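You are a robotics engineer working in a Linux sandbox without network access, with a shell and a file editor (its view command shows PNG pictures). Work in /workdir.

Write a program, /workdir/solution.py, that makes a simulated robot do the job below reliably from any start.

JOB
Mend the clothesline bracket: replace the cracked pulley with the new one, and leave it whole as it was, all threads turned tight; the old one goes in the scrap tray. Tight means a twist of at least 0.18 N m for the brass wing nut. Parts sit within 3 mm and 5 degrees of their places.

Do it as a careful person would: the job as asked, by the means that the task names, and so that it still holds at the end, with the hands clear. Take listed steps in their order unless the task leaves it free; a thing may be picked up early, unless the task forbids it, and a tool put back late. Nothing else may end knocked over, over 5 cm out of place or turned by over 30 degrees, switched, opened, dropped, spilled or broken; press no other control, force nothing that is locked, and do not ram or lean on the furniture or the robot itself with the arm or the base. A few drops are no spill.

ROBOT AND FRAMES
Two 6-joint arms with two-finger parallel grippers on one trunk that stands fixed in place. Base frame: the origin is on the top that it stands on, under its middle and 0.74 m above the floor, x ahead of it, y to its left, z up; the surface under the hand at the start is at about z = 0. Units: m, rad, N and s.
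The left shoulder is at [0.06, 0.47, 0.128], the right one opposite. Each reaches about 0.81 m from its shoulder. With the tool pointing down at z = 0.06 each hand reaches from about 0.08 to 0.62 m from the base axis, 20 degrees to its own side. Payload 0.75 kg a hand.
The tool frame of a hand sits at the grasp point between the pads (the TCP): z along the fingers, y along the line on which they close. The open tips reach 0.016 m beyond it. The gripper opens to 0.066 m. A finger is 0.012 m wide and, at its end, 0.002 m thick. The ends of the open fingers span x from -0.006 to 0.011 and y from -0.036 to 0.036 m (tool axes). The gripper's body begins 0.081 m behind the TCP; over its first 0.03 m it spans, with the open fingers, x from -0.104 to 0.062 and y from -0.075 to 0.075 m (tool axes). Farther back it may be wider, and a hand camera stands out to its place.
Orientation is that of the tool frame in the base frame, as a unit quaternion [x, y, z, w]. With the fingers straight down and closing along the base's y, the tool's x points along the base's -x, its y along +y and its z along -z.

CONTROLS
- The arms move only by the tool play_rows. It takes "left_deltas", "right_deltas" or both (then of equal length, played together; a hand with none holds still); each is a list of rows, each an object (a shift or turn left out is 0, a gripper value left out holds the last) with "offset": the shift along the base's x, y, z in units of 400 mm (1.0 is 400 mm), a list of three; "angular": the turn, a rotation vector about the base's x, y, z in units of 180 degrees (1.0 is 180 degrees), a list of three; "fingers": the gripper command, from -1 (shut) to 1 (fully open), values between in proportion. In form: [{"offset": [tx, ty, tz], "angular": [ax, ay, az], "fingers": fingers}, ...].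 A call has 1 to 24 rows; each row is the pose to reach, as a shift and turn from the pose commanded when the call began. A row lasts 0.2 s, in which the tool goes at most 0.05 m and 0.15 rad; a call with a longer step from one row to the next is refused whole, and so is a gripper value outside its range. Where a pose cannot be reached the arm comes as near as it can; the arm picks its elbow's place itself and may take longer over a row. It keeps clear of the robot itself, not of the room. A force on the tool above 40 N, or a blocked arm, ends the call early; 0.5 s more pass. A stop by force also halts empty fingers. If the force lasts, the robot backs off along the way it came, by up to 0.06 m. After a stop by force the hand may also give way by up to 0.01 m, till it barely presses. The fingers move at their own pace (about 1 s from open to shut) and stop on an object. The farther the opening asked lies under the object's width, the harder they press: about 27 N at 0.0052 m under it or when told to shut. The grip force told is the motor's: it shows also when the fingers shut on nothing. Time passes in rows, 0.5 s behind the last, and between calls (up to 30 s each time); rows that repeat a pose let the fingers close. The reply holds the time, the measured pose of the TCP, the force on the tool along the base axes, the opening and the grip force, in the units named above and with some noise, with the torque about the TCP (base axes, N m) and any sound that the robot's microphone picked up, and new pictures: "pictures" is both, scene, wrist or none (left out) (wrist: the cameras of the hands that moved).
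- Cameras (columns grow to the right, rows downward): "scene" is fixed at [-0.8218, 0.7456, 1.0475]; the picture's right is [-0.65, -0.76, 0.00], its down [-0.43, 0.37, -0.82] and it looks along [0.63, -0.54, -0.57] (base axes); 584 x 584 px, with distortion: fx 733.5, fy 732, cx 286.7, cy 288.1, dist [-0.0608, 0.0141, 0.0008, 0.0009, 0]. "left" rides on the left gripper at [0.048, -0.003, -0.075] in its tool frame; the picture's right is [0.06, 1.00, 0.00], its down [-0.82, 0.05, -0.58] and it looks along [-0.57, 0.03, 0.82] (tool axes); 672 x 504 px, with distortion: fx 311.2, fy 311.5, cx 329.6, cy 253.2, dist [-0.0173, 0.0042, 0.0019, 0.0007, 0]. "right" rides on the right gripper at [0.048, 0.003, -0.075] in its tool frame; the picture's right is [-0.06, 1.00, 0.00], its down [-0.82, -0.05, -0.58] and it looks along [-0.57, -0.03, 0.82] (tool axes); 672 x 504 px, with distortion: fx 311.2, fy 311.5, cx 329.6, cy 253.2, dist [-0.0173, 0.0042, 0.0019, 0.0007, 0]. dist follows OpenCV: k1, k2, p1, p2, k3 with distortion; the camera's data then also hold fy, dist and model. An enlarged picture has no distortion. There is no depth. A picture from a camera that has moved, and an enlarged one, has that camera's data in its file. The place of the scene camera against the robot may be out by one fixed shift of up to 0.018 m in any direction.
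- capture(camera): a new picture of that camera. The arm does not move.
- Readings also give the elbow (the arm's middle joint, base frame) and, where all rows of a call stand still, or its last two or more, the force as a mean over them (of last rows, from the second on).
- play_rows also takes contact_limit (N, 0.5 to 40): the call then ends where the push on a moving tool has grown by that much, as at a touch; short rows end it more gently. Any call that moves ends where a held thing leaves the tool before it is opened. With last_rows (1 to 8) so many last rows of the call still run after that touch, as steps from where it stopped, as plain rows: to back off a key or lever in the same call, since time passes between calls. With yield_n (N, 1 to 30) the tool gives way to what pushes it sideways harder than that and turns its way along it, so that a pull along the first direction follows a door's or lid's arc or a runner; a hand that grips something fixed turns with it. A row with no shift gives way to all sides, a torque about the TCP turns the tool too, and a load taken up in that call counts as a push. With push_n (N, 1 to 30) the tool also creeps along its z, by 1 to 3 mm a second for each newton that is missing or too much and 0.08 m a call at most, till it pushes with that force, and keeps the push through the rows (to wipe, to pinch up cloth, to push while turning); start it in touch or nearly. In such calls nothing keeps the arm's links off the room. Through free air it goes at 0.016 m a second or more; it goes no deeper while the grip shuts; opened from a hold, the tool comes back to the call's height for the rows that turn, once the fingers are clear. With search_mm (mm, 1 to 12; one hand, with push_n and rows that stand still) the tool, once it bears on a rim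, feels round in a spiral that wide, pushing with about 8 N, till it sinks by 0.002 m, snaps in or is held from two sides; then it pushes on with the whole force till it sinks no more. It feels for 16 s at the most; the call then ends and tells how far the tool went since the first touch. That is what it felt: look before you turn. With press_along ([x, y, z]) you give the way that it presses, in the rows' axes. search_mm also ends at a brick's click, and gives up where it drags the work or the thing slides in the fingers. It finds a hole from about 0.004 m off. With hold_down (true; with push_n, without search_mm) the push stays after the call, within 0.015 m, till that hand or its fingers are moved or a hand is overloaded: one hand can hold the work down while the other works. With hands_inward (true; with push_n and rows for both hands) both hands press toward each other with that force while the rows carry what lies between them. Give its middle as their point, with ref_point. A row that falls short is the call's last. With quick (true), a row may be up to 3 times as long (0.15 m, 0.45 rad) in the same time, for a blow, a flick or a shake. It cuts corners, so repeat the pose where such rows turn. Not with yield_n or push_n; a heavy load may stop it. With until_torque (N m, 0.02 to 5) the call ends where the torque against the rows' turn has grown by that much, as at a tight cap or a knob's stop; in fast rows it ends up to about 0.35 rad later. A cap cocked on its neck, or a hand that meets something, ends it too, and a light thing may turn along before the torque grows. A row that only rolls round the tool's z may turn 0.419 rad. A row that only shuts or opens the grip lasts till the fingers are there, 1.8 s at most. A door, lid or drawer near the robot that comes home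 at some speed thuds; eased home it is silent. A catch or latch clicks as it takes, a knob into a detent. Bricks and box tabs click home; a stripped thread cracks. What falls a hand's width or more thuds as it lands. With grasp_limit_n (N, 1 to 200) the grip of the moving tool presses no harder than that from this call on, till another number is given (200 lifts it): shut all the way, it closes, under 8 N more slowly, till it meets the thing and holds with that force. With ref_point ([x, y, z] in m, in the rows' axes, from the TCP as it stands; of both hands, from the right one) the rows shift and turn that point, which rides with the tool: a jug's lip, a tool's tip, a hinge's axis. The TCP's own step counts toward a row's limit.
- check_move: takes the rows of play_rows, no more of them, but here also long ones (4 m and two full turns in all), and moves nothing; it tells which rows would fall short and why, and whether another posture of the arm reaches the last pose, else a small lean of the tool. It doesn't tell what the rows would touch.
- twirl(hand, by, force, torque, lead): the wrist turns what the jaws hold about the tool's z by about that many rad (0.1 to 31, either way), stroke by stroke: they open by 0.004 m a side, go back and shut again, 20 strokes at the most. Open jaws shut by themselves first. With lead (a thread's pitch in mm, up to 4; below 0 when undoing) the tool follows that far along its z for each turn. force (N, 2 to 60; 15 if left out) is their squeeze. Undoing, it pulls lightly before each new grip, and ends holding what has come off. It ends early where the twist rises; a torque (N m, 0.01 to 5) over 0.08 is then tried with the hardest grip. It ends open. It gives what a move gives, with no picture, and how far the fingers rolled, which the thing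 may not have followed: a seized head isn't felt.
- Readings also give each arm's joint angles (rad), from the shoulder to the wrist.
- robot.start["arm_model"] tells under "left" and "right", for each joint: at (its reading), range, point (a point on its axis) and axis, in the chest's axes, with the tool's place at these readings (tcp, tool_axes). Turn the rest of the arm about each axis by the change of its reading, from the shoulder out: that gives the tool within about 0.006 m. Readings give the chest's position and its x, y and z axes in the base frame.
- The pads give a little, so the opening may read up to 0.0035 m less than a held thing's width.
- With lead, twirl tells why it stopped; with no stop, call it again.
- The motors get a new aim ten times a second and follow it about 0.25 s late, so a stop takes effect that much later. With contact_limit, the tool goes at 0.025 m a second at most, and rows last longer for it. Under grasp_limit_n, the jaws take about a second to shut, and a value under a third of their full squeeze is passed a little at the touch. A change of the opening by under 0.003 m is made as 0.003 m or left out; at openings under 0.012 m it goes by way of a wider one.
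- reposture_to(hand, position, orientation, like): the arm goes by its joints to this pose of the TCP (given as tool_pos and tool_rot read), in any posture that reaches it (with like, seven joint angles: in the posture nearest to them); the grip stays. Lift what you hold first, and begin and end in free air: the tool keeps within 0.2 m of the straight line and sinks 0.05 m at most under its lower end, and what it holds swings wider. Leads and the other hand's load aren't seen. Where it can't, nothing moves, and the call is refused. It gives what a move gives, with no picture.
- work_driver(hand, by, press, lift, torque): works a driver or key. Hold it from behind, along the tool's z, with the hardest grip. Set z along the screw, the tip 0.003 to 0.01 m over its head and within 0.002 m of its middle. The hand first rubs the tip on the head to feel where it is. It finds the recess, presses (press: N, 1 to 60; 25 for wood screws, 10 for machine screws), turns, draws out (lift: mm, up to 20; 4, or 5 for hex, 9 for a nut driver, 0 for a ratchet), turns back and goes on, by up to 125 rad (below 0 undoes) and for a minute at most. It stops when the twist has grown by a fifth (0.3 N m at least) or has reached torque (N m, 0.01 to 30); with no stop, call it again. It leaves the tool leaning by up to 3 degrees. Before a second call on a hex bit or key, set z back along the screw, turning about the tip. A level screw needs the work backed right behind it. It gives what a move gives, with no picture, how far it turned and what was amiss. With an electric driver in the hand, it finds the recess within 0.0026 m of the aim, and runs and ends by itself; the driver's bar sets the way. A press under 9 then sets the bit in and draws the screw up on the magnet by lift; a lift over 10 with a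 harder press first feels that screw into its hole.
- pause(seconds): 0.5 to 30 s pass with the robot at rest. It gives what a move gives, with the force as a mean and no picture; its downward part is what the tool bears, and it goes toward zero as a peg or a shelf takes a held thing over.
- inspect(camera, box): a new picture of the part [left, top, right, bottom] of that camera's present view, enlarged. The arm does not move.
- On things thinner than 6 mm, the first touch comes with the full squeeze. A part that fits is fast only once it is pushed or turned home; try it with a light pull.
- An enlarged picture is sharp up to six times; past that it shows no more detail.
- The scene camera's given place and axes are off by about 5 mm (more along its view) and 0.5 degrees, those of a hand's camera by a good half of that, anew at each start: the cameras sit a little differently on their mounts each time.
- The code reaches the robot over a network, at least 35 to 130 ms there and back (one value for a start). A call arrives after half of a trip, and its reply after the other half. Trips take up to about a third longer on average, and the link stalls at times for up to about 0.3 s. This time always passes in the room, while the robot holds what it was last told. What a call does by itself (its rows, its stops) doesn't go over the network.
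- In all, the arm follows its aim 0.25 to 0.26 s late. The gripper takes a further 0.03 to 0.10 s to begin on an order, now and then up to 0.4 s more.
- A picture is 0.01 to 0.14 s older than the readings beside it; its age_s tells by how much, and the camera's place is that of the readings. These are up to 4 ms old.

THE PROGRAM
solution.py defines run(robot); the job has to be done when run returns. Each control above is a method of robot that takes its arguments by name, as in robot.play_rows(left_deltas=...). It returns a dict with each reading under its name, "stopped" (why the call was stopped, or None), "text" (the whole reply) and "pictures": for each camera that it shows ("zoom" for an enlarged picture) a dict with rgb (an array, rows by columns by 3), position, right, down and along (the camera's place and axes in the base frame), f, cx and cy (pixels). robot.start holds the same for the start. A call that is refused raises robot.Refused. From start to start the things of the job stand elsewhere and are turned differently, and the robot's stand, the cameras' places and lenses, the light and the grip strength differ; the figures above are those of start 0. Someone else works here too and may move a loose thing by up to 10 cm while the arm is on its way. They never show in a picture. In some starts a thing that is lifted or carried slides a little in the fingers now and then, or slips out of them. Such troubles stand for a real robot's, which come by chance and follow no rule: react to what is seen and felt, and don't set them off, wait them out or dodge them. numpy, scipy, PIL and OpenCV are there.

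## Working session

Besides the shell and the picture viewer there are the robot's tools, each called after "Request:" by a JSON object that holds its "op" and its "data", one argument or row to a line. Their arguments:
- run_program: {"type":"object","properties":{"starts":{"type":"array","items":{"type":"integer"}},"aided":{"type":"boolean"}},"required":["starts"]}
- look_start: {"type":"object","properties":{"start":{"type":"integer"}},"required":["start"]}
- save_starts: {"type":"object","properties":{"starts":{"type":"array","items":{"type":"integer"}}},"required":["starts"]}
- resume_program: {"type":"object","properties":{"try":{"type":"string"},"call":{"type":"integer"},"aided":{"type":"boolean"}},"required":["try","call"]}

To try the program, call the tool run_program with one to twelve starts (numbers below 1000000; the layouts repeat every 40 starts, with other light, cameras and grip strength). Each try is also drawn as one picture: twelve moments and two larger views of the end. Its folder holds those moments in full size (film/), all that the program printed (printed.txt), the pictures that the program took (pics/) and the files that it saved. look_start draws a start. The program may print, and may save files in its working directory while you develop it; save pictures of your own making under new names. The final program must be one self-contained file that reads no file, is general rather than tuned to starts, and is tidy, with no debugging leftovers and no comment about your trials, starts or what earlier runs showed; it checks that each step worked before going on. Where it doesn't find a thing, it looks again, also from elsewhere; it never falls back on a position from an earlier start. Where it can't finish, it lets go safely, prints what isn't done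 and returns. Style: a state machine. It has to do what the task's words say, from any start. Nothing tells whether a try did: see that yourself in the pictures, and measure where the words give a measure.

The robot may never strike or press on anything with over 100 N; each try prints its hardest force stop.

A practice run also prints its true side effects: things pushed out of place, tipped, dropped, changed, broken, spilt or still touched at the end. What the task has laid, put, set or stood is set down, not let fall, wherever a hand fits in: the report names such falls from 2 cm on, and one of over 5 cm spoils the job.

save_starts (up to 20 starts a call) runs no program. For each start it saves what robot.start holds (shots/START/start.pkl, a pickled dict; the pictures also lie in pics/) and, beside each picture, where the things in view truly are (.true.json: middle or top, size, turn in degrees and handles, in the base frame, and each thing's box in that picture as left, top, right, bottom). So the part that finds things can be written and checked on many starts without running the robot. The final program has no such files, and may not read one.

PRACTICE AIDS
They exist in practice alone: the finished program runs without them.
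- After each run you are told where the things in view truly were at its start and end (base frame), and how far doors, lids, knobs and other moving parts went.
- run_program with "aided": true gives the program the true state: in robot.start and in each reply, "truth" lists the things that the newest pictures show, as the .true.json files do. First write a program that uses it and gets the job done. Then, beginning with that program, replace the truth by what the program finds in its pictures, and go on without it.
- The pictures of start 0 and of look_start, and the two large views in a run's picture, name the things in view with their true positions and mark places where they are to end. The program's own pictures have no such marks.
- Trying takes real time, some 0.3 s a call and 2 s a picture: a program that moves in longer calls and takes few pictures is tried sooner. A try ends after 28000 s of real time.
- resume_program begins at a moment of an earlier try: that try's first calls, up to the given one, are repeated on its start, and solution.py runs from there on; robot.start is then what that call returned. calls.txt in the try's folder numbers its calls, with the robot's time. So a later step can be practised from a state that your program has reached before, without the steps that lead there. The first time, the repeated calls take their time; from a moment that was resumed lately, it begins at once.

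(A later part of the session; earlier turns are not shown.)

```bash
cd /workdir/dev; cat src/40_room.py
```

```text
# ---------------------------------------------------------------- the room

class Thing:
    """A loose thing.  Its place is 'seat', 'table', 'tray', 'hand' or None while it is unknown."""

    def __init__(self, name, kind, seat=None, place=None):
        self.name, self.kind, self.seat, self.place = name, kind, seat, place
        self.pose = None        # in the room, as last seen
        self.in_hand = None     # in the tool's axes, while it is held
        self.tight = place == 'seat'


class Room:
    """What is known about the table and the things on it."""

    CELL, CORNER, CELLS = 0.005, np.array([-0.35, -0.7]), (220, 280)

    def __init__(self, arms):
        self.arms, self.bracket = arms, None
        # The covariance of the bracket's x, y and yaw and of both arms' slack.
        self.doubt = np.diag(np.square([0.03, 0.03, 0.1] + 2 * [0.03, 0.03, 0.03, 0.04, 0.04, 0.04, 0.002, 0.002, 0.002]))
        self.nuts = [Thing('wing nut', NUT, at(x, 0, 0.088), 'seat') for x in (-0.09, 0.09)]
        self.bar = Thing('keeper bar', BAR, at(z=0.078), 'seat')
        self.old = Thing('cracked pulley', pulley_kind('cream'), at(z=0.059), 'seat')
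        self.new = Thing('new pulley', pulley_kind('green'), at(z=0.059))
        self.tray = Thing('scrap tray', TRAY)
        self.things = self.nuts + [self.bar, self.old, self.new, self.tray]
        self.free = np.zeros(self.CELLS, bool)
        self.margin = np.ones(self.CELLS)

    def seat_of(self, thing):
        return self.bracket @ thing.seat

    def lying(self, without=()):
        return [thing for thing in self.things
                if thing.place not in (None, 'hand') and thing.pose is not None and thing not in without]

    def furnish(self, view, without=(), bracket=True):
        """Tell the view where its camera is and what else is in sight."""
        arm = view.arm
        view.tool = arm.where(view.joints)
        view.pose = view.tool @ arm.mount
        view.below = [(thing.kind.body, thing.pose) for thing in self.lying(without)]
        if bracket and self.bracket is not None:
            view.below.append((BRACKET.body, self.bracket))
        view.above = [(fingers_body(view.width), view.tool)]
        if arm.load and arm.load not in without:
            view.above.append((arm.load.kind.body, view.tool @ arm.load.in_hand))

    def assembly(self, without=()):
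        """The bracket with the pulley and bar that sit on it, as one body."""
        seated = [thing for thing in (self.old, self.new, self.bar) if thing.place == 'seat' and thing not in without]
        parts = [part._replace(points=apply(thing.seat, part.points), traced=part.colour != 'cream')
                 for thing in seated for part in thing.kind.body]
        return BRACKET.body + parts, seated

    def put_bracket(self, pose):
        for thing in self.things:
            if thing.place == 'seat':
                thing.pose = pose @ (thing.seat if self.bracket is None else inverse(self.bracket) @ thing.pose)
        self.bracket = pose

    def find_bracket(self, views):
        """Look for two green pulleys with the bar between them, and take the clearest sighting."""
        body, sightings = self.assembly()[0], []
        for view in views:
            self.furnish(view)
            spots = [point for point, area in view.blobs('green', 0.07) if 2e-4 < area < 5e-3 and np.hypot(*point[:2]) < 0.6]
            guesses = [at(*(a + b)[:2] / 2, 0, np.arctan2(*(a - b)[1::-1]) + error) for a, b in itertools.combinations(spots, 2)
                       if 0.14 < np.linalg.norm(a - b) < 0.24 for error in (-0.2, -0.1, 0, 0.1, 0.2)]
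            sightings.append(self.sight(view, body, guesses, 30, (0.02, 0.02, 0.02, 0.04, 0.04, 0.1)))
        quality, pose = max(sightings, key=lambda sighting: sighting[0])
        if quality < 80 or abs(pose[2, 3]) > 0.04:
            return False
        self.put_bracket(at(*apply(pose, 0.08 * UP)[:2], 0, yaw_of(pose)))
        aligned = [view for view in views if self.align(view)]
        # The steel arm is longer at the end that bears the wall plate.
        votes = 0
        for view, end in itertools.product(aligned, (-1, 1)):
            self.furnish(view)
            pixels = view.pixels(apply(inverse(view.pose) @ self.bracket, box(np.arange(170, 181, 2) * end, (-5, 0, 5), (56,))))
            votes += end * (view.inside(pixels) & (sample(view.shows['grey'].view(np.uint8), pixels[None])[0] > 0)).sum()
        if votes < 0:
            self.put_bracket(self.bracket @ at(yaw=np.pi))
        return True

    def align(self, view, without=()):
        """Update the arms' slack and the bracket's pose from what the view shows of the bracket."""
        arm, (body, seated) = view.arm, self.assembly(without)
        self.furnish(view, seated, bracket=False)
        first = 3 + 9 * self.arms.index(arm)
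        drift = np.zeros(len(self.doubt))
        drift[first:first + 6] = 0.003 + 0.015 * min(np.linalg.norm((view.joints - arm.aligned_at) * [1, 1, 1, 1, 1, 0.2]), 1)
        spread = np.linalg.cholesky(self.doubt + np.diag(drift ** 2))

        def bracket(x):
            return moved(self.bracket, np.r_[x[:2], 0, 0, 0, x[2]])

        def seen(x):
            return view.tool @ inverse(arm.where(view.joints, x[first:first + 9])) @ bracket(x)
        score, match = view.match(body, self.bracket, 50)
        for start in [match] * int(score > 0.15) + [None]:
            fit = view.fit(body, seen, spread, start)
            if fit.support > 0.65 and fit.edges > 40 and np.linalg.norm(np.linalg.solve(spread, fit.values)) < 6:
                self.put_bracket(bracket(fit.values))
                self.doubt, arm.aligned_at = fit.spread @ fit.spread.T, view.joints
                for each, change in zip(self.arms, fit.values[3:].reshape(2, 9)):
                    each.slack = each.slack + change
                return True
        return False

    @staticmethod
    def sight(view, body, guesses, reach, spread):
        """Fit the body from the most promising guesses.  Gives the best fit's quality and pose."""
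        matches = sorted((view.match(body, guess, reach) for guess in guesses), key=lambda match: -match[0])
        best = 0, None
        for score, pose in matches[:4]:
            if score > max(0.2, 0.7 * matches[0][0]):
                fit = view.fit(body, lambda x: moved(pose, x), np.diag(spread))
                quality = fit.edges * fit.support ** 3
                if fit.support > 0.65 and fit.edges > 15 and quality > best[0]:
                    best = quality, moved(pose, fit.values)
        return best

    def follow(self, view, thing):
        """Look for a thing close to where it was last seen."""
        self.furnish(view, [thing])
        spread = (0.01, 0.01, 0.004, 0.02, 0.02, 0.3)
        for yaws, reach in ((angles(2, np.pi) if thing is self.tray else [0], 40), (thing.kind.yaws, 80)):
            pose = self.sight(view, thing.kind.body, [level(thing.pose) @ at(yaw=yaw) for yaw in yaws], reach, spread)[1]
            if pose is not None:
                thing.pose = pose
                return True
        return False

    def search(self, views, thing):
        """Look for a thing anywhere on the table, and take its clearest sighting."""
        colour = next(part.colour for part in thing.kind.body if part.colour)
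        size, best = np.prod(np.ptp(thing.kind.points, axis=0)[:2]), 0
        for view in views:
            self.furnish(view, [thing])
            spots = [(abs(np.log(area / size)), point) for point, area in view.blobs(colour, thing.kind.height / 2)
                     if 0.12 * size < area < 2.5 * size and np.hypot(*point[:2]) < 0.62]
            for _, point in sorted(spots, key=lambda spot: spot[0])[:8]:
                guesses = [at(*point[:2], 0, yaw) for yaw in thing.kind.yaws]
                quality, pose = self.sight(view, thing.kind.body, guesses, 60, (0.02, 0.02, 0.008, 0.03, 0.03, 0.3))
                if quality > best and abs(pose[2, 3]) < 0.03 and self.on_wood(view, thing, pose):
                    best, thing.pose, thing.place = quality, at(*pose[:2, 3], 0, yaw_of(pose)), 'table'
        return best > 0

    @staticmethod
    def on_wood(view, thing, pose):
        """Whether the table or known things show round the thing, as they do not round a printed one."""
        strokes, numbers = view.paint(thing.kind.body, pose)
        own = np.array([stroke.own for stroke in strokes] + [False])[numbers]
        ring = (cv2.dilate(own.view(np.uint8), np.ones((21, 21))) > 0) & ~own
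        return ring.any() and (view.shows['wood'] | (numbers >= 0))[ring].mean() > 0.5

    def measure_hold(self, view, thing):
        """Find how the thing sits in the fingers."""
        self.furnish(view, [thing])
        spread = np.diag([0.004, 0.0007, 0.004, 0.02, 0.15, 0.3 if thing.kind is NUT else 0.03])
        for tilt in (0, -0.35, 0.35, -0.7, 0.7):
            pad = at(z=0.012)
            guess = pad @ turned(y=tilt) @ inverse(pad) @ thing.in_hand
            start = view.match(thing.kind.body, view.tool @ guess, 30, True)[1] if thing.kind is not BAR else None
            fit = view.fit(thing.kind.body, lambda x: view.tool @ moved(guess, x), spread, start, True, (14, 8, 5, 3, 2))
            if fit.support > 0.65 and fit.edges > 25:
                thing.in_hand = moved(guess, fit.values)
                return True
        return False

    def cells(self):
        return np.dstack([np.moveaxis(np.indices(self.CELLS), 0, -1) * self.CELL + self.CORNER, np.zeros(self.CELLS)])

    def map_table(self, views):
        """Mark where bare table was seen.  Anything else that is not a known thing is an obstacle."""
        cells = self.cells()
        for view in views:
            self.furnish(view)
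            points = apply(inverse(view.pose), cells)
            pixels, wood = view.pixels(points), view.shows['wood'] & (view.paint()[1] < 0)
            seen = (points[..., 2] > 0) & view.inside(pixels) & (sample(wood.view(np.uint8), np.clip(pixels, 0, 2000)) > 0)
            self.free |= ndimage.binary_opening(seen, iterations=2)
        known = self.distances(cells.reshape(-1, 1, 3) + 0.02 * UP, unknown=False).min(axis=1).reshape(self.CELLS) < 0.035
        if self.tray.pose is not None:
            known |= np.linalg.norm(cells - self.tray.pose[:3, 3], axis=2) < 0.05
        patches = ndimage.label(ndimage.binary_closing(self.free | known, iterations=2))[0]
        low = patches == np.bincount(patches[patches > 0]).argmax()
        self.margin = (ndimage.distance_transform_edt(low) - ndimage.distance_transform_edt(~low)) * self.CELL

    def lookup(self, grid, points):
        index = np.clip(np.round((points[..., :2] - self.CORNER) / self.CELL).astype(int), 0, np.subtract(self.CELLS, 1))
        return grid[index[..., 0], index[..., 1]]

    def distances(self, points, without=(), unknown=True):
        """For each cloud of points, how near it comes to each obstacle."""
        obstacles = [(POLE, np.eye(4))] + [(thing.kind.solids, thing.pose) for thing in self.lying(without)]
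        if self.bracket is not None:
            obstacles.append((BRACKET.solids, self.bracket))
        columns = []
        for solids, pose in obstacles:
            local = apply(inverse(pose), points.reshape(-1, 3)).astype(np.float32).T
            gaps = [(faces[:, :3].astype(np.float32) @ local + faces[:, 3:].astype(np.float32)).max(axis=0) for faces in solids]
            columns.append(np.min(gaps, axis=0).reshape(len(points), -1).min(axis=1))
        if unknown:
            # What was not seen as table may rise steeply, up to the height of a standing leaflet.
            z = points[..., 2]
            columns.append(np.maximum(self.lookup(self.margin, points) + (z - 0.01) / 3, z - 0.27).min(axis=1))
        return np.array(columns).T
```

```bash
cd /workdir/dev; cat src/50_plan.py
```

```text
# ---------------------------------------------------------------- planning

# A hand's pose at a thing, and the way (a unit vector) along which it comes and goes.
Move = namedtuple('Move', 'cost arm pose way')
NO_MOVE = Move(np.inf, None, None, None)
HOVER = 0.075


def crowding(distances):
    """What it costs to come that near to the obstacles (the last axis)."""
    cost = 3 * (np.clip(1 - distances / 0.025, 0, None) ** 2 + np.clip(1 - distances / 0.005, 0, None) ** 2).sum(axis=-1)
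    return np.where(distances.min(axis=-1) < -0.003, np.inf, cost)


class Planner:
    """Chooses hands, grasps, free spots and routes."""

    def __init__(self, room):
        self.room = room

    def best(self, options, clouds, without):
        """The cheapest of the moves that the robot can make.  clouds(move) is the space that one sweeps."""
        options = [move._replace(cost=move.cost + move.arm.strain(move.pose)) for move in options]
        options = sorted((move for move in options if move.cost < np.inf), key=lambda move: move.cost)[:160]
        if not options:
            return NO_MOVE
        costs = crowding(self.room.distances(np.array([clouds(move) for move in options]), without))
        costs += [move.cost for move in options]
        refusals = 0
        for k in np.argsort(costs):
            _, arm, pose, way = options[k]
            if costs[k] == np.inf or refusals == 12:
                break
            low = arm.joints_for(pose)
            high = None if low is None else arm.joints_for(shifted(pose, way * HOVER), low)
            if high is not None:
                if arm.accepts(arm.overhead(high) + arm.line(high, low, 0.02), True):
                    return options[k]._replace(cost=costs[k])
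                refusals += 1
        return NO_MOVE

    def pick(self, arm, thing, grasps):
        """The best of the grasps, coming from above or along the leaning fingers."""
        hand, loose = hand_points(thing.kind.opening), thing.place != 'seat'

        def clouds(move):
            return np.vstack([apply(move.pose, hand) + move.way * step for step in (0, 0.02, 0.045, HOVER)]
                             + [apply(thing.pose, thing.kind.points) + move.way * step for step in (0.015, 0.03, 0.045, 0.06) if loose])
        options = []
        for pose in (thing.pose @ grasp for grasp in grasps):
            lean = np.pi - tilt_of(pose)
            cost = 2 * lean + 0.05 * abs(yaw_from(arm.pose, pose))
            options += [Move(cost, arm, pose, way) for way in [UP] + [-pose[:3, 2]] * int(loose and lean > 0.1)]
        return self.best(options, clouds, [thing])

    def drag(self, arm, tray, shift):
        """The best pinch on the tray's wall for drawing it by shift."""
        hand = hand_points(TRAY.opening)
        options = [Move(0, arm, tray.pose @ grasp, UP) for grasp in TRAY.grasps[0]]
        return self.best(options, lambda move: np.vstack([apply(move.pose, hand) + UP * step + shift * share
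                                                          for step in (0, 0.03, HOVER) for share in (0, 1)]), [tray])

    def put(self, arm, thing, in_hand, goals):
        """The best hand pose that brings the held thing to one of the goals, given as (cost, pose)."""
        hand, count = hand_points(thing.kind.opening), len(thing.kind.grasps[0])
        seated = apart(goals[0][1], self.room.seat_of(thing)) < 0.001 if goals else False
        points = hand if seated else np.vstack([hand, apply(in_hand, thing.kind.points)])
        options = [Move(cost, arm, goal @ at(yaw=yaw) @ inverse(in_hand), UP) for cost, goal in goals for yaw in angles(count)]
        options = [move._replace(cost=move.cost + 0.1 * abs(yaw_from(arm.pose, move.pose))) for move in options]
        return self.best(options, lambda move: np.vstack([apply(move.pose, points) + UP * step
                                                          for step in (0, 0.02, 0.045, HOVER)]), [thing])

    def transfer(self, thing, goals):
        """The best pick from which the same hand can go on to a goal, or else the best pick of all."""
        picks = sorted(((self.pick(arm, thing, grasps), grasps[0]) for arm in self.room.arms for grasps in thing.kind.grasps),
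                       key=lambda entry: entry[0].cost)
        best, least = picks[0][0], picks[0][0].cost + 12
        for move, grasp in picks:
            if goals and move.cost < least:
                total = move.cost + self.put(move.arm, thing, inverse(grasp), goals).cost
                if total < least:
                    best, least = move, total
        return best

    def spots(self, thing, near, arms):
        """Free places on the table for the thing, as (cost, pose): near a pose, and within the arms' reach."""
        room, steps = self.room, np.arange(-0.3, 0.31, 0.02)
        yaws = {id(BAR): angles(2, np.pi), id(NUT): angles(4, np.pi)}.get(id(thing.kind), [0]) + np.array(yaw_of(room.bracket))
        poses = [at(near[0, 3] + x, near[1, 3] + y, 0, yaw) for x in steps for y in steps for yaw in yaws]
        points = np.array([apply(pose, thing.kind.points) for pose in poses])
        space = np.minimum(room.distances(points, [thing], unknown=False).min(axis=1), room.lookup(room.margin, points).min(axis=1) - 0.02)
        costs = [3 * apart(pose, near) + 100 * max(0.05 - clear, 0) + sum(arm.strain(pose @ grasp_at(0, 0)) for arm in arms)
                 if clear > 0.02 and pose[0, 3] > 0.06 and room.lookup(room.free, pose[:3, 3]) else np.inf
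                 for pose, clear in zip(poses, space)]
        return [(costs[k], poses[k]) for k in np.argsort(costs)[:10] if costs[k] < np.inf]

    def tray_spots(self):
        """The places in the tray that are most open from above, as (cost, pose)."""
        room = self.room
        poses = [level(room.tray.pose) @ at(x, y, 0.004) for x in np.linspace(-0.021, 0.021, 7) for y in np.linspace(-0.016, 0.016, 5)]
        column = np.vstack([room.old.kind.points + UP * height for height in np.arange(0, 0.11, 0.018)])
        costs = crowding(room.distances(np.array([apply(pose, column) for pose in poses]), [room.old])) / 2
        return [(costs[k], poses[k]) for k in np.argsort(costs)[:6] if costs[k] < np.inf]

    def strokes(self, nut, arms):
        """The hand's pose in the middle of the half turn in which it works the nut on its stud."""
        seat, hand, best = self.room.seat_of(nut), hand_points(NUT.opening), NO_MOVE
        options = [(arm, seat @ grasp_at(0.0075, yaw)) for arm in arms for yaw in angles(48)]
        sweep = np.vstack([apply(turned(z=angle), hand) for angle in np.linspace(-1.7, 1.7, 9)])
        costs = crowding(self.room.distances(np.array([apply(pose, sweep) for _, pose in options]), [nut]))
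        costs += [arm.strain(pose) + 0.05 * abs(wrap(2 * yaw_of(inverse(seat) @ pose) + np.pi)) for arm, pose in options]
        for k in np.argsort(costs):
            arm, pose = options[k]
            joints = arm.joints_for(pose) if costs[k] < np.inf else None
            high = None if joints is None else arm.joints_for(shifted(pose, UP * HOVER), joints)
            if high is not None and abs(joints[5]) < arm.limits[5, 1] - np.pi / 2 - 0.16:
                rolls = [joints + [0, 0, 0, 0, 0, angle] for angle in (0, 0.8, 1.65, 0.8, 0, -0.8, -1.65)]
                if arm.accepts(arm.overhead(high) + rolls, True):
                    return Move(costs[k], arm, pose, UP)
        return best

    def route(self, arm, pose):
        """The joint angles at the corners of a clear way to the pose: up, across and down."""
        end, start = arm.joints_for(pose), arm.where(arm.aim)
        if end is None:
            raise Trouble(f'the {arm.side} hand cannot reach {pose[:3, 3].round(3)}')
        points = hand_points(max(arm.width, 0.05))
        if arm.load:
            points = np.vstack([points, apply(arm.load.in_hand, arm.load.kind.points)])
        routes, least = [], np.inf
        for cost, height, bow in sorted((3 * height + 4 * bow, height, bow) for height in np.arange(0.06, 0.34, 0.03)
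                                        for bow in (0, 0.07, 0.14)):
            if cost > least + 0.5:
                break
            a, b = (shifted(p, UP * max(height - p[2, 3], 0)) for p in (start, pose))
            stops = [arm.joints_for(a, arm.aim), arm.joints_for(b, end)]
            if bow and not any(stop is None for stop in stops):
                middle, joints = (a[:3, 3] + b[:3, 3]) / 2, (stops[0] + stops[1]) / 2
                away = middle * [1, 1, 0] + [0.02, 0, 0]
                stops.insert(1, arm.joints_for(frame(arm.where(joints)[:3, :3], middle + bow * away / np.linalg.norm(away)), joints))
            if any(stop is None for stop in stops) or any(np.allclose(stops[k], route[1][k]) and len(stops) + 1 == len(route[1])
                                                          and np.allclose(stops[1], route[1][1]) for route in routes for k in (0,)):
                continue
            swept = np.vstack([apply(p, points) for leg in zip(stops, stops[1:]) for p, _ in arm.between(*leg, 0.025)])
            distances = np.r_[self.room.distances(swept[None])[0], swept[:, 2].min()]
            routes.append((cost + crowding(distances - 0.008), stops + [end]))
            least = min(least, routes[-1][0])
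        for cost, stops in sorted(routes, key=lambda route: route[0])[:6]:
            if cost < np.inf and arm.accepts([q for leg in zip([arm.aim] + stops, stops) for q in arm.line(*leg, 0.04)]):
                return stops
        raise Trouble(f'the {arm.side} hand has no clear way to {pose[:3, 3].round(3)}')
```

```bash
cd /workdir/dev; cat src/60_job.py
```

```text
# ---------------------------------------------------------------- the job

class Job:
    """The state machine.  Each state is a method that returns the next state."""

    # Where a hand looks from, at a height that clears everything: x, distance to its own side, yaw, lean.
    LOOKOUTS = [(0.34, 0.2, 0, 0), (0.27, 0.17, 0, 0), (0.19, 0.17, 0, 0), (0.11, 0.17, 0, 0),
                (0.06, 0.2, 1.57, 0), (0.06, 0.2, 3.07, 0), (0.03, 0.2, 3.07, -0.3)]
    HIGH = 0.3
    TIGHT = 0.4         # twist above the free-running reading, well over the 0.18 N m asked for

    def __init__(self, robot):
        self.robot = robot
        self.arms = [Arm(robot, 'left'), Arm(robot, 'right')]
        self.room = Room(self.arms)
        self.plan = Planner(self.room)
        self.thing = None           # what the present state works on
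        self.troubles = Counter()
        self.idle_twist = {arm: [] for arm in self.arms}
        self.checked = False

    def run(self):
        state = self.survey
        for _ in range(150):
            try:
                state = state()
            except (Trouble, self.robot.Refused) as trouble:
                print(f'{state.__name__}: {trouble}')
                self.troubles[state.__name__, self.thing] += 1
                state = self.recover if max(self.troubles.values()) <= 8 else None
            if state is None:
                break
        self.finish()

    # ---- states

    def survey(self):
        """Align the cameras, then find the bracket, the tray, the new pulley and the free table."""
        room, views = self.room, []
        for arm in self.arms:
            arm.play(arm.line(arm.aim, arm.must_reach(self.home(arm), None), 0.04), 0.066)
        for arm in self.arms:
            shots = [arm.capture()]
            shift = -0.03 * self.troubles['survey', None]
            for x, y, yaw, lean in self.LOOKOUTS + [(0.15, 0.25, 1.57, 0), (0.25, 0.4, 0, 0)]:
                pose = hand_down(x + shift * (x > 0.1), y * arm.outward, self.HIGH, -yaw * arm.outward, lean)
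                arm.play(arm.line(arm.aim, arm.must_reach(pose, None), 0.04))
                if len(shots) <= len(self.LOOKOUTS):
                    shots.append(arm.capture())
            arm.gains = white_balance(shots[:5])
            if not any(arm.align_camera(shot) for shot in shots):
                raise Trouble(f'the {arm.side} camera does not show its fingers')
            views += [arm.view(shot) for shot in shots]
        if room.bracket is None and not room.find_bracket(views):
            raise Trouble('the bracket is not in sight')
        for thing in (room.tray, room.new):
            room.search(views, thing)
        room.map_table(views)
        return self.decide

    def decide(self):
        """Choose the next step from where the things are."""
        room = self.room
        to_open = room.old.place == 'seat' or room.new.place != 'seat'
        steps = [(self.find, thing, thing.place is None) for thing in reversed(room.things)]
        steps += [(self.unscrew, nut, to_open and nut.place == 'seat') for nut in room.nuts]
        steps += [(self.lay_aside, room.bar, to_open and room.bar.place == 'seat'),
                  (self.scrap, room.old, room.old.place != 'tray'),
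                  (self.mount, room.new, room.new.place != 'seat'),
                  (self.mount, room.bar, room.bar.place != 'seat')]
        for nut in room.nuts:
            steps += [(self.start_nut, nut, nut.place != 'seat'), (self.tighten, nut, not nut.tight)]
        for state, self.thing, due in steps + [(self.inspect, None, not self.checked)]:
            if due:
                print(state.__name__, self.thing.name if self.thing else '')
                return state
        return None

    def find(self):
        """Look round for a thing that is not where it was, nearest places first."""
        room, thing = self.room, self.thing
        last = room.bracket if thing.pose is None else thing.pose
        points = [(x, y) for x in (-0.04, 0.07, 0.18, 0.29, 0.37) for y in np.arange(-0.36, 0.37, 0.18)]
        for point in [last[:2, 3]] + sorted(points, key=lambda point: apart(at(*point), last)):
            view = self.look_at(at(*point), 0.2 + 0.02 * (self.troubles['find', thing] % 3))
            if view and (thing.pose is not None and room.follow(view, thing) or room.search([view], thing)):
                self.classify(thing)
                return self.decide
        raise Trouble(f'the {thing.name} is not in sight')

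    def unscrew(self):
        nut = self.thing
        work = self.begin_strokes(nut, self.arms)
        arm = work.arm
        for _ in range(40):
            self.grip_nut(work, nut, 1)
            arm.twist(nut.pose[:3, 3], np.pi / 2 - self.phase(work), 0.0005)
            nut.pose, nut.tight = arm.pose @ nut.in_hand, False
            height = arm.pose[2, 3]
            arm.shift(0.01 * UP)
            if arm.pose[2, 3] - height > 0.0045:
                self.lift(arm, nut, UP, 0.03)
                self.set_aside(arm, nut)
                return self.decide
            arm.shift(-0.01 * UP)
            arm.fingers(NUT.opening)
        raise Trouble('the wing nut does not come off')

    def lay_aside(self):
        arm = self.pick(self.thing, [])
        if arm:
            self.set_aside(arm, self.thing)
        return self.decide

    def scrap(self):
        """Put the cracked pulley in the tray."""
        room, old = self.room, self.thing
        goals = self.plan.tray_spots()
        if not goals or goals[0][0] > 6 and not self.troubles['free_tray', room.tray]:
            self.thing = room.tray
            return self.free_tray
        arm = self.pick(old, goals)
        for _ in range(4 if arm else 0):
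            move = self.plan.put(arm, old, old.in_hand, self.plan.tray_spots())
            if move is NO_MOVE or move.cost > 40:
                self.set_aside(arm, old, self.arms)
                break
            before = room.tray.pose
            self.travel(arm, shifted(move.pose, UP * (HOVER + 0.02)))
            view = self.look(arm)
            if not room.follow(view, room.tray) and not room.search([view], room.tray):
                self.set_aside(arm, old)
                room.tray.place = None
                break
            if apart(before, room.tray.pose) < 0.004 and abs(yaw_from(before, room.tray.pose)) < 0.1:
                self.set_down(arm, old, move.pose @ old.in_hand)
                break
        else:
            if arm:
                raise Trouble('the scrap tray does not stay in its place')
        return self.decide

    def free_tray(self):
        """Draw the tray a little way out from under the bracket."""
        room, tray = self.room, self.thing
        self.troubles['free_tray', tray] += 1
        start, options = tray.pose, []
        for way, length in itertools.product(angles(12), (0.012, 0.024, 0.036)):
            tray.pose = shifted(start, length * at(yaw=way)[:3, 0])
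            goals = self.plan.tray_spots()
            if goals and room.distances(apply(tray.pose, TRAY.points)[None], [tray]).min() > 0.006:
                options.append((goals[0][0] + 60 * length, tray.pose[:3, 3] - start[:3, 3]))
        tray.pose = start
        for _, shift in sorted(options, key=lambda option: option[0])[:4]:
            move = min((self.plan.drag(arm, tray, shift) for arm in self.arms), key=lambda move: move.cost)
            if move is not NO_MOVE:
                if not self.close_on(move, tray):
                    self.troubles['free_tray', tray] -= 1
                    return self.decide
                move.arm.settle(shifted(move.arm.pose, shift), 0.003)
                tray.pose = move.arm.pose @ tray.in_hand
                self.release(move.arm, tray, 'table')
                return self.decide
        raise Trouble('the scrap tray cannot be drawn into the open')

    def mount(self):
        """Put the new pulley on its axle, or the bar on its studs."""
        room, thing = self.room, self.thing
        goals = [(0, room.seat_of(thing))]
        arm = self.pick(thing, goals)
        if arm:
            move = self.plan.put(arm, thing, thing.in_hand, goals)
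            if move is NO_MOVE:
                self.set_aside(arm, thing, self.arms)
            else:
                self.thread(arm, thing, move.pose, 0.027 if thing is room.new else 0.0245, 0.0, 8)
                self.release(arm, thing, 'seat')
        return self.decide

    def start_nut(self):
        """Put a wing nut on its stud and give it the first half turn."""
        room, nut = self.room, self.thing
        seat = room.seat_of(nut)
        arm = self.pick(nut, [(0, seat @ at(yaw=yaw)) for yaw in angles(2, np.pi)])
        if arm:
            work = self.plan.strokes(nut, [arm])
            if work is NO_MOVE:
                self.set_aside(arm, nut, self.arms)
                return self.decide
            pose = seat @ inverse(nut.in_hand)
            self.thread(arm, nut, spun(pose, seat[:3, 3], yaw_from(pose, work.pose) + np.pi / 2), 0.0145, 0.006, 5)
            arm.twist(seat[:3, 3], -np.pi, -0.0005, push_n=3, press_along=[0, 0, -1])
            self.release(arm, nut, 'seat')
        return self.decide

    def tighten(self):
        nut = self.thing
        work = self.begin_strokes(nut, self.arms)
        arm = work.arm
        for _ in range(40):
            self.grip_nut(work, nut, -1)
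            tight = self.drive(work, nut)
            nut.pose = arm.pose @ nut.in_hand
            if tight:
                self.release(arm, nut, 'seat')
                if self.offset(nut)[2] > 0.0025:
                    raise Trouble('the wing nut binds above the bar')
                nut.tight = True
                return self.decide
            arm.fingers(NUT.opening)
        raise Trouble('the wing nut does not come tight')

    def inspect(self):
        """See once more that everything is where it belongs."""
        room = self.room
        for thing in room.nuts + [room.bar, room.tray, room.old]:
            view = self.look_at(thing.pose, thing.pose[2, 3] + 0.13, thing)
            if view and not room.follow(view, thing):
                thing.place = None
            elif view:
                self.classify(thing)
        self.checked = all(thing.place == 'seat' for thing in room.nuts + [room.bar]) and room.old.place == 'tray'
        return self.decide

    def recover(self):
        """Get both hands free and clear, and forget the place of what was dropped."""
        for arm in self.arms:
            thing = arm.load
            if thing and arm.width > 0.002:
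                self.thing = thing
                arm.shift(0.03 * UP)
                self.set_aside(arm, thing)
                continue
            if thing:
                thing.pose, thing.place = arm.pose @ thing.in_hand, None
            arm.let_go(0.066 if arm.width > 0.005 else 0.03)
            if arm.pose[2, 3] < 0.15:
                arm.shift(0.05 * UP)
        return self.survey if not self.room.free.any() else self.decide

    def finish(self):
        room = self.room
        for arm in self.arms:
            try:
                if arm.load:
                    self.set_aside(arm, arm.load)
                if room.free.any():
                    self.travel(arm, self.home(arm))
            except (Trouble, self.robot.Refused) as trouble:
                print(f'finish: {trouble}')
        undone = [f'the {thing.name} is not in its place' for thing in room.nuts + [room.bar, room.new] if thing.place != 'seat']
        undone += ['a wing nut is not tight' for nut in room.nuts if not nut.tight]
        undone += ['the cracked pulley is not in the scrap tray'] * (room.old.place != 'tray')
        print('Not done: ' + '; '.join(undone) if undone else 'Done: the bracket is mended.')

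    # ---- steps that the states share

    def home(self, arm):
        return hand_down(0.25, 0.4 * arm.outward, self.HIGH)

    def travel(self, arm, pose, opening=None):
        """Take the hand to the pose, with the other one out of the way."""
        for other in self.arms:
            if other is not arm and apart(other.pose, self.home(other)) > 0.05:
                self.fly(other, self.home(other), None)
        self.fly(arm, pose, opening)

    def fly(self, arm, pose, opening):
        for stop in self.plan.route(arm, pose):
            if abs(stop - arm.aim).max() > 0.003:
                arm.play(arm.line(arm.aim, stop, 0.03), opening)
        if opening and abs(arm.width - opening) > 0.002:
            arm.fingers(opening)

    def look(self, arm, thing=None):
        view = arm.view()
        self.room.align(view, [thing])
        self.room.furnish(view)
        return view

    def look_at(self, pose, height, thing=None):
        """A view from above the pose, or None if no hand gets there."""
        hand = hand_points(0.066)
        options = [Move(0.1 * abs(wrap(yaw)) + 2 * abs(lean) + 0.5 * apart(arm.pose, pose), arm,
                        hand_down(*pose[:2, 3], 0, yaw, lean) @ at(z=-height), UP * 0.1)
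                   for arm in self.arms for yaw in angles(8) for lean in (0, -0.4, 0.4)]
        move = self.plan.best(options, lambda move: apply(move.pose, hand), [])
        if move is NO_MOVE:
            return None
        self.travel(move.arm, move.pose, 0.066)
        return self.look(move.arm, thing)

    def refind(self, arm, thing):
        """Look for the thing under the hand.  Gives how far it is from where it was thought to be."""
        view = self.look(arm, thing)
        before = thing.pose
        if not self.room.follow(view, thing) and (thing.place == 'seat' or not self.room.search([view], thing)):
            thing.place = None
            raise Trouble(f'the {thing.name} is not where it was')
        return apart(before, thing.pose) + 0.02 * abs(yaw_from(before, thing.pose))

    def close_on(self, move, thing):
        """Bring the fingers round the thing by sight and shut them.  Gives False if it has moved."""
        arm = move.arm
        grasp = inverse(thing.pose) @ move.pose
        self.travel(arm, shifted(move.pose, move.way * HOVER), thing.kind.opening)
        if self.refind(arm, thing) > 0.008:
            return False
        arm.settle(shifted(thing.pose @ grasp, move.way * (thing.kind.height + 0.008)), 0.002)
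        if self.refind(arm, thing) > 0.008:
            arm.shift(move.way * 0.05)
            return False
        for _ in range(3):
            arm.settle(thing.pose @ grasp)
            self.refind(arm, thing)
            if np.linalg.norm(gap(thing.pose @ grasp, arm.pose)[:3]) < 0.002:
                break
        self.shut(arm, thing)
        return True

    @staticmethod
    def shut(arm, thing):
        thing.in_hand = inverse(arm.pose) @ thing.pose
        arm.fingers(0.0)
        if not -0.0045 < arm.width - thing.kind.width < 0.003:
            raise Trouble(f'the fingers missed the {thing.name} (opening {arm.width:.4f})')

    def lift(self, arm, thing, way, length):
        arm.load, thing.place, thing.tight = thing, 'hand', False
        height = arm.pose[2, 3]
        arm.shift(way * length, 0.006)
        if arm.pose[2, 3] - height < way[2] * length / 2 and arm.force[2] < -12:
            raise Trouble(f'the {thing.name} does not come free')
        self.room.measure_hold(arm.view(), thing)

    def check_hold(self, arm, view):
        if not self.room.measure_hold(view, arm.load):
            raise Trouble(f'the {arm.load.name} does not show in the fingers')

    def pick(self, thing, goals):
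        """Pick the thing up, if possible with a hand that can go on to a goal.  Gives that arm or None."""
        move = self.plan.transfer(thing, goals)
        if move is NO_MOVE:
            raise Trouble(f'no hand can get at the {thing.name}')
        if not self.close_on(move, thing):
            return None
        self.lift(move.arm, thing, move.way, 0.05)
        return move.arm

    def set_aside(self, arm, thing, arms=None):
        """Lay the held thing on a free part of the table that the given arms reach."""
        move = self.plan.put(arm, thing, thing.in_hand, self.plan.spots(thing, arm.pose, arms or [arm]))
        if move is NO_MOVE:
            raise Trouble(f'there is no room for the {thing.name}')
        goal = move.pose @ thing.in_hand
        self.travel(arm, shifted(move.pose, UP * 0.05))
        self.set_down(arm, thing, goal)

    def set_down(self, arm, thing, goal):
        self.room.measure_hold(self.look(arm), thing)
        for height in (0.034, 0.004):
            arm.settle(shifted(goal, UP * height) @ inverse(thing.in_hand), 0.002)
        arm.shift(-0.008 * UP, 0.003)
        self.release(arm, thing, 'table')

    def thread(self, arm, thing, pose, length, rest, force):
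        """Lower the held thing over a pin of that length, till it is rest above its seat."""
        room = self.room
        goal = inverse(room.bracket) @ pose @ thing.in_hand
        self.travel(arm, shifted(pose, UP * (length + 0.03)))
        for _ in range(4):
            self.check_hold(arm, self.look(arm))
            for _ in range(4):
                arm.settle(shifted(room.bracket @ goal, UP * (length + 0.007)) @ inverse(thing.in_hand), 0.0008)
                self.check_hold(arm, self.look(arm))
                if apart(arm.pose @ thing.in_hand, room.bracket @ goal) < 0.0012:
                    break
            for _ in range(2):
                arm.press(force, search_mm=5)
                self.check_hold(arm, self.look(arm))
                thing.pose = arm.pose @ thing.in_hand
                offset = self.offset(thing)
                if np.hypot(*offset[:2]) < 0.003 and offset[2] < rest + 0.003 and tilt_of(thing.pose) < 0.2:
                    return
            arm.shift(UP * (length + 0.015 - offset[2]), 0.006)
        raise Trouble(f'the {thing.name} does not go on')

    def release(self, arm, thing, place):
        """Open the fingers, rise, and see where the thing has stayed."""
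        thing.pose, thing.place = arm.pose @ thing.in_hand, place
        arm.let_go(thing.kind.opening)
        arm.shift(UP * 0.055)
        self.refind(arm, thing)
        self.classify(thing)

    def offset(self, thing):
        return thing.pose[:3, 3] - self.room.seat_of(thing)[:3, 3]

    def classify(self, thing):
        """Tell from a thing's pose whether it is on its seat, in the tray or just lying there."""
        room = self.room
        if thing is room.tray:
            thing.place = 'table'
            return
        offset, in_tray = self.offset(thing), (inverse(room.tray.pose) @ thing.pose)[:3, 3]
        if np.hypot(*offset[:2]) < 0.003 and -0.006 < offset[2] < (0.01 if thing.kind is NUT else 0.005):
            thing.place = 'seat'
        elif thing is room.old and (abs(in_tray) < [0.032, 0.028, 0.012]).all():
            thing.place = 'tray'
        else:
            thing.place = 'table'

    def begin_strokes(self, nut, arms):
        work = self.plan.strokes(nut, arms)
        if work is NO_MOVE:
            raise Trouble('no hand can work the wing nut')
        self.travel(work.arm, shifted(work.pose, UP * HOVER), NUT.opening)
        self.refind(work.arm, nut)
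        return work

    @staticmethod
    def phase(work):
        """How far the hand is turned from the middle of its stroke."""
        return yaw_from(work.pose, work.arm.where(work.arm.aim))

    def grip_nut(self, work, nut, sense):
        """Take the nut by its hub, along its wings, early in a stroke of that sense."""
        arm = work.arm
        for attempt in range(5):
            start = sense * max(wrap(sense * yaw_from(work.pose, nut.pose) + 0.45, np.pi) - 0.45, -np.pi / 2 - 0.08)
            pose = hand_down(*nut.pose[:3, 3] + 0.0075 * UP, yaw_of(work.pose) + np.pi + start) @ at(-0.0012, 0, -0.012)
            error, roll = gap(pose, arm.pose)[:3], start - self.phase(work)
            if attempt and np.linalg.norm(error) < 0.0018 and abs(roll) < 0.2:
                break
            if abs(roll) > 0.3:
                arm.roll(roll)
            arm.settle(shifted(pose, UP * 0.026 * (error[2] < -0.04)))
            self.refind(arm, nut)
        self.shut(arm, nut)

    def drive(self, work, nut):
        """Screw the nut down to the end of the stroke.  Gives whether it has come tight."""
        arm, pivot, idle = work.arm, nut.pose[:3, 3], self.idle_twist[work.arm]
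        for _ in range(8):
            left = np.pi / 2 + self.phase(work)
            if left < 0.1:
                break
            if arm.twist(pivot, -left, -0.0005 * left / np.pi, until_torque=0.1):
                idle.append(arm.torque[2])
                break
            for _ in range(min(int((np.pi / 2 + self.phase(work)) / 0.06), 16)):
                arm.twist(pivot, -0.06)
                if arm.torque[2] > (np.median(idle[-5:]) if idle else 0.15) + self.TIGHT:
                    return True
        return False


def run(robot):
    Job(robot).run()
```

```bash
cd /workdir/dev; cat dev_tail.py; cat ed.py; cat tv.py; cat t6.py; cat mont.py; ls ../runs | tail; ls ../runs/023; ls ../runs/023/* | head -50
```

```text
# ---- development instrumentation (not part of the final program) ----
import pickle as _pk, time as _time, builtins as _bi, os as _os
np.set_printoptions(precision=4, suppress=True, linewidth=250)
_LOG = open('dbg.txt', 'w'); _S = {'n': 0, 't': 0, 'truth': None, 'shot': 0, 'last': None, 'pic': None}
def dbg(*a): _bi.print('%4d %6.1f' % (_S['n'], _S['t']), *a, file=_LOG, flush=True)
class _Stop(Exception): pass
def print(*a):
    dbg('##', *a); t = ' '.join(str(x) for x in a)
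    if ':' in t:
        _bi.print(_S['n'], t); _S['tr'] = _S.get('tr', 0) + 1
        if _S['tr'] == MAX_TROUBLES: raise _Stop()
MAX_TROUBLES = 5
def _mm(v): return (np.asarray(v) * 1e3).round(1).tolist()
class _Rec:
    def __init__(s, robot): s._r = robot; s.start = robot.start; s.Refused = robot.Refused
    def __getattr__(s, name):
        f = getattr(s._r, name)
        def call(**k):
            _S['n'] += 1
            try: r = f(**k)
            except s.Refused as e: dbg('   REFUSED', name, str(e)[:200]); raise
            pass; _S['t'] = r.get('time', _S['t'])
            if name == 'capture': _S['truth'] = r.get('truth'); _S['pic'] = list(r['pictures'].values())[0]
            if name == 'check_move' and 'fall short' in r['text']: dbg('   check:', r['text'][:400])
            if name == 'play_rows':
                h = 'left' if 'left_deltas' in k else 'right'
                x = [l for l in r['text'].split('\n') if not l.startswith(('left_', 'right_', 'chest', 'time', 'truth', 'stops so')) and 'joints allow' not in l]
                o = {a: b for a, b in k.items() if 'deltas' not in a and a != 'press_along'}
                if x or o or np.linalg.norm(r[h + '_force']) > 22: dbg('   play', h, len(k[h + '_deltas']), o, _mm(r[h + '_tool_pos']), 'F', r[h + '_force'], 'Tz', r[h + '_torque'][2], 'w', r[h + '_width'], [l[:150] for l in x] or '')
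            return r
        return call
def _true(th, pose):
    key = {'wing nut': 'brass wing nut', 'new pulley': 'pulley'}.get(th.name, th.name)
    T = [t for t in _S['truth'] or [] if t['name'] == key and 'centre' in t]
    if not T or pose is None: return ''
    t = min(T, key=lambda t: np.linalg.norm(t['centre'] - pose[:3, 3])); c = apply(pose, UP * th.kind.height / 2)
    return 'TRUE %s y%d t%d err %s' % (_mm(t['centre']), t['yaw'], t['tilt'], _mm(c - t['centre']))
def _p(pose): return 'None' if pose is None else '%s y%.0f t%.1f' % (_mm(pose[:3, 3]), np.degrees(yaw_of(pose)), np.degrees(min(tilt_of(pose), np.pi - tilt_of(pose))))
def _save(view, body, pose, held, tag, ok):
    if not hasattr(view, 'pic') or (ok and not _os.environ.get('ALL') and not SAVE_ALL): return
    pic = view.pic; K = np.eye(3); K[:2, :2] = np.diag(view.focus); K[:2, 2] = view.centre
    name = 'v%04d_%s%s' % (view.n, tag, '' if ok else '_FAIL')
    im = cv2.undistort(np.ascontiguousarray(pic['rgb']), K, np.array(pic['dist'], float))[..., ::-1].copy()
    for c, P, p, n in view.outline(body, pose, held):
        for a, b in zip(p, view.edges(c, p, n, 2)): cv2.circle(im, (int(round(a[0])), int(round(a[1]))), 0, (255, 255, 0) if abs(b) < 1.2 else (255, 0, 255), -1)
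    cv2.imwrite(name + '.jpg', im, [1, 92])
    if not ok: _pk.dump(dict(pic=pic, gains=view.arm.gains, pose=view.pose, tool=view.tool, below=[([tuple(p) for p in b], w) for b, w in view.below], above=[([tuple(p) for p in b], w) for b, w in view.above], body=[tuple(p) for p in body], where=pose, held=held), open(name + '.pkl', 'wb'))
def _wrap(cls, name):
    def deco(g):
        f = getattr(cls, name); raw = cls.__dict__[name]
        h = lambda *a, **k: g(f, *a, **k)
        h.__name__ = name
        setattr(cls, name, staticmethod(h) if isinstance(raw, staticmethod) else h)
    return deco
@_wrap(Arm, 'view')
def _(f, s, picture=None):
    v = f(s, picture); v.pic = picture or _S['pic']; v.n = _S['n']; return v
@_wrap(View, 'fit')
def _(f, s, *a, **k):
    r = f(s, *a, **k); _S['fit'] = '%.2f/%d' % (r.support, r.edges); _S['fits'] = _S.get('fits', []) + [_S['fit']]; return r
@_wrap(Room, 'align')
def _(f, s, view, without=()):
    a = view.arm; b = inverse(s.bracket) @ a.where(view.joints); _S['fits'] = []; ok = f(s, view, without)
    e = gap(inverse(s.bracket) @ a.where(view.joints), b)
    dbg('   align', a.side, ok, _S['fits'], _mm(e[:3]), np.degrees(e[3:]).round(1).tolist())
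    if SAVE_ALL > 1: s.furnish(view, s.assembly(without)[1], bracket=False); _save(view, s.assembly(without)[0], s.bracket, False, 'align', True)
    return ok
@_wrap(Room, 'follow')
def _(f, s, view, th):
    b = th.pose; _S['fits'] = []; ok = f(s, view, th)
    dbg('  follow', th.name, ok, _S['fits'], _p(th.pose), 'd', _mm(th.pose[:3, 3] - b[:3, 3]), 'tool', _mm(apply(inverse(view.tool), th.pose[:3, 3])), _true(th, th.pose)); _save(view, th.kind.body, th.pose, False, 'follow', ok); return ok
@_wrap(Room, 'search')
def _(f, s, views, th):
    _S['fits'] = []; ok = f(s, views, th); dbg('  search', th.name, ok, _S['fits'][:8], _p(th.pose), _true(th, th.pose))
    if len(views) == 1 and th.pose is not None: _save(views[0], th.kind.body, th.pose, False, 'search', ok)
    return ok
@_wrap(Room, 'measure_hold')
def _(f, s, view, th):
    _S['fits'] = []; ok = f(s, view, th); w = view.tool @ th.in_hand
    dbg('  hold', th.name, ok, _S['fits'], _p(th.in_hand), 'w', view.width, 'at', _p(w), _true(th, w)); _save(view, th.kind.body, w, True, 'hold', ok); return ok
@_wrap(Arm, 'settle')
def _(f, s, pose, *a):
    n = _S['n']; f(s, pose, *a); dbg('   settle', _S['n'] - n, _p(pose), _mm(s.pose[:3, 3] - pose[:3, 3]), 'F', s.force.tolist())
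@_wrap(Arm, 'twist')
def _(f, s, pivot, angle, *a, **k):
    r = f(s, pivot, angle, *a, **k); dbg('   twist %.2f' % angle, 'Tz', s.torque[2], 'F', s.force.tolist(), 'w', s.width, 'j7 %.2f' % s.joints[5]); return r
@_wrap(Arm, 'shift')
def _(f, s, d, *a):
    p = s.pose[:3, 3]; f(s, d, *a); dbg('   shift', _mm(d), '->', _mm(s.pose[:3, 3] - p), 'F', s.force.tolist(), 'w', s.width)
for _n in ('transfer', 'put', 'strokes', 'drag'):
    @_wrap(Planner, _n)
    def _(f, s, *a, _n=_n):
        t = _time.process_time(); m = f(s, *a); dbg(' plan', _n, 'none' if m.arm is None else '%s %.2f %s %s' % (m.arm.side, m.cost, _p(m.pose), m.way.round(2)), '%.1fs' % (_time.process_time() - t)); return m
@_wrap(Planner, 'route')
def _(f, s, arm, pose):
    t = _time.process_time(); r = f(s, arm, pose); dbg('  route', arm.side, [(arm.where(q)[:3, 3] * 1e3).round().astype(int).tolist() for q in r], '%.1fs' % (_time.process_time() - t)); return r
SAVE_ALL = 0
def run(robot):
    job = Job(_Rec(robot))
    try: job.run()
    except _Stop: pass
    except Exception:
        import traceback; dbg(traceback.format_exc()); _bi.print(traceback.format_exc()[-600:])
    dbg('bracket', _p(job.room.bracket), [a.slack for a in job.arms])
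    _bi.print('calls', _S['n'], 'time', _S['t'])
# tiny edit helper: sub(file, old, new), between(file, start, end, new)
def _f(name):
    import glob; return glob.glob(f'/workdir/dev/src/*{name}*.py')[0] if '.' not in name else '/workdir/dev/' + name
def sub(name, old, new, n=1):
    s = open(_f(name)).read(); assert s.count(old) >= 1 and (n == 0 or s.count(old) == n), (s.count(old), old[:80]); open(_f(name), 'w').write(s.replace(old, new))
def between(name, start, end, new):
    s = open(_f(name)).read(); assert s.count(start) == 1, (s.count(start), start); a = s.index(start); b = s.index(end, a + 1) if end else len(s); open(_f(name), 'w').write(s[:a] + new + s[b:])
# offline test helpers
import pickle, glob, time, sys, json
for f in ('00_head', '10_shapes', '20_sight', '30_arm', '40_room'): exec(open(f'/workdir/dev/src/{f}.py').read())
np.set_printoptions(precision=4, suppress=True, linewidth=200)
def loadpic(path):
    d = pickle.load(open(f'/workdir/runs/{path}.pkl', 'rb')); d['pic']['rgb'] = cv2.imread(f'/workdir/runs/{path}.png')[..., ::-1].copy(); return d
def toolpose(l, h): return frame(Rotation.from_quat(l[h + '_tool_rot']).as_matrix(), l[h + '_tool_pos'])
def draw(v, pic, items, held=False):
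    K = np.eye(3); K[:2, :2] = np.diag(v.focus); K[:2, 2] = v.centre
    im = cv2.undistort(pic['rgb'], K, np.array(pic.get('dist', [0] * 5), float))[..., ::-1].copy()
    for body, pose in items:
        for c, P, p, n in v.outline(body, pose, held):
            o = v.edges(c, p, n, 2)
            for a, b in zip(p, o): im[int(round(a[1])), int(round(a[0]))] = (255, 255, 0) if abs(b) < 1.2 else (255, 0, 255)
    return im
def loadfail(path):
    d = pickle.load(open(f'/workdir/runs/{path}.pkl', 'rb')); v = View(d['pic'], d['gains']); v.pose, v.tool = d['pose'], d['tool']
    P = lambda b: [Part(*p) for p in b]
    v.below = [(P(b), w) for b, w in d['below']]; v.above = [(P(b), w) for b, w in d['above']]; v.pic = d['pic']
    return v, P(d['body']), d['where'], d['held'], d
def undist(v, pic, gains=np.ones(3)):
    K = np.eye(3); K[:2, :2] = np.diag(v.focus); K[:2, 2] = v.centre
    return np.clip(cv2.undistort(np.ascontiguousarray(pic['rgb']), K, np.array(pic.get('dist', [0] * 5), float)) * gains, 0, 255).astype(np.uint8)
def crop(im, c, r=60, k=4):
    p = np.pad(im, [(r, r), (r, r)] + [(0, 0)] * (im.ndim - 2)); x, y = np.clip(np.round(c).astype(int), 0, [im.shape[1], im.shape[0]])
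    return cv2.resize(p[y:y + 2 * r, x:x + 2 * r], None, fx=k, fy=k, interpolation=cv2.INTER_NEAREST)
exec(open('tv.py').read())
tiles = []; R = int(__import__('os').environ.get('R', 62))
for f in sys.argv[1:]:
    n = f.replace('/workdir/runs/', '').replace('../runs/', '')[:-4]
    v, body, pose, held, d = loadfail(n)
    s, p = v.match(body, pose if held else level(pose), 40, held)
    fit = v.fit(body, lambda x: moved(p, x), np.diag((0.01, 0.01, 0.004, 0.02, 0.02, 0.3)), None, held); p2 = moved(p, fit.values)
    print(n, '%.2f %.2f %d' % (s, fit.support, fit.edges), gap(p2, pose))
    c = v.pixels(apply(inverse(v.pose) @ p2, [0, 0, 0.01]))
    col = [q.colour for q in body if q.colour][0]
    tiles.append(np.hstack([crop(draw(v, v.pic, [(body, p2)], held), c, R, 124 / R), crop(np.dstack([v.shows[col] * np.uint8(255)] * 3), c, R, 124 / R)]))
while len(tiles) % 3: tiles.append(tiles[0] * 0)
cv2.imwrite('../pics/v.png', np.vstack([np.hstack(tiles[i:i + 3]) for i in range(0, len(tiles), 3)]))
import sys, cv2, numpy as np
# usage: mont.py out cols scale files...
out, cols, sc = sys.argv[1], int(sys.argv[2]), float(sys.argv[3])
ims = []
for f in sys.argv[4:]:
    im = cv2.imread(f)
    if im is None: continue
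    k = min(672 / im.shape[1], 504 / im.shape[0]) * sc
    im = cv2.resize(im, None, fx=k, fy=k, interpolation=cv2.INTER_AREA)
    c = np.zeros((int(504 * sc) + 1, int(672 * sc) + 1, 3), np.uint8); c[:im.shape[0], :im.shape[1]] = im[:c.shape[0], :c.shape[1]]
    cv2.putText(c, '/'.join(f.split('/')[-2:])[-34:], (3, c.shape[0] - 5), 0, 0.45, (0, 255, 255), 1)
    ims.append(c)
while len(ims) % cols: ims.append(np.zeros_like(ims[0]))
cv2.imwrite(out, np.vstack([np.hstack(ims[i:i + cols]) for i in range(0, len(ims), cols)]))
019_start33
020_start0
021_start0
022_start0
023_start0
023_start1
023_start12
023_start3
024_start0
024_start3ls: cannot access '../runs/023': No such file or directory
ls: cannot access '../runs/023/*': No such file or directory
```

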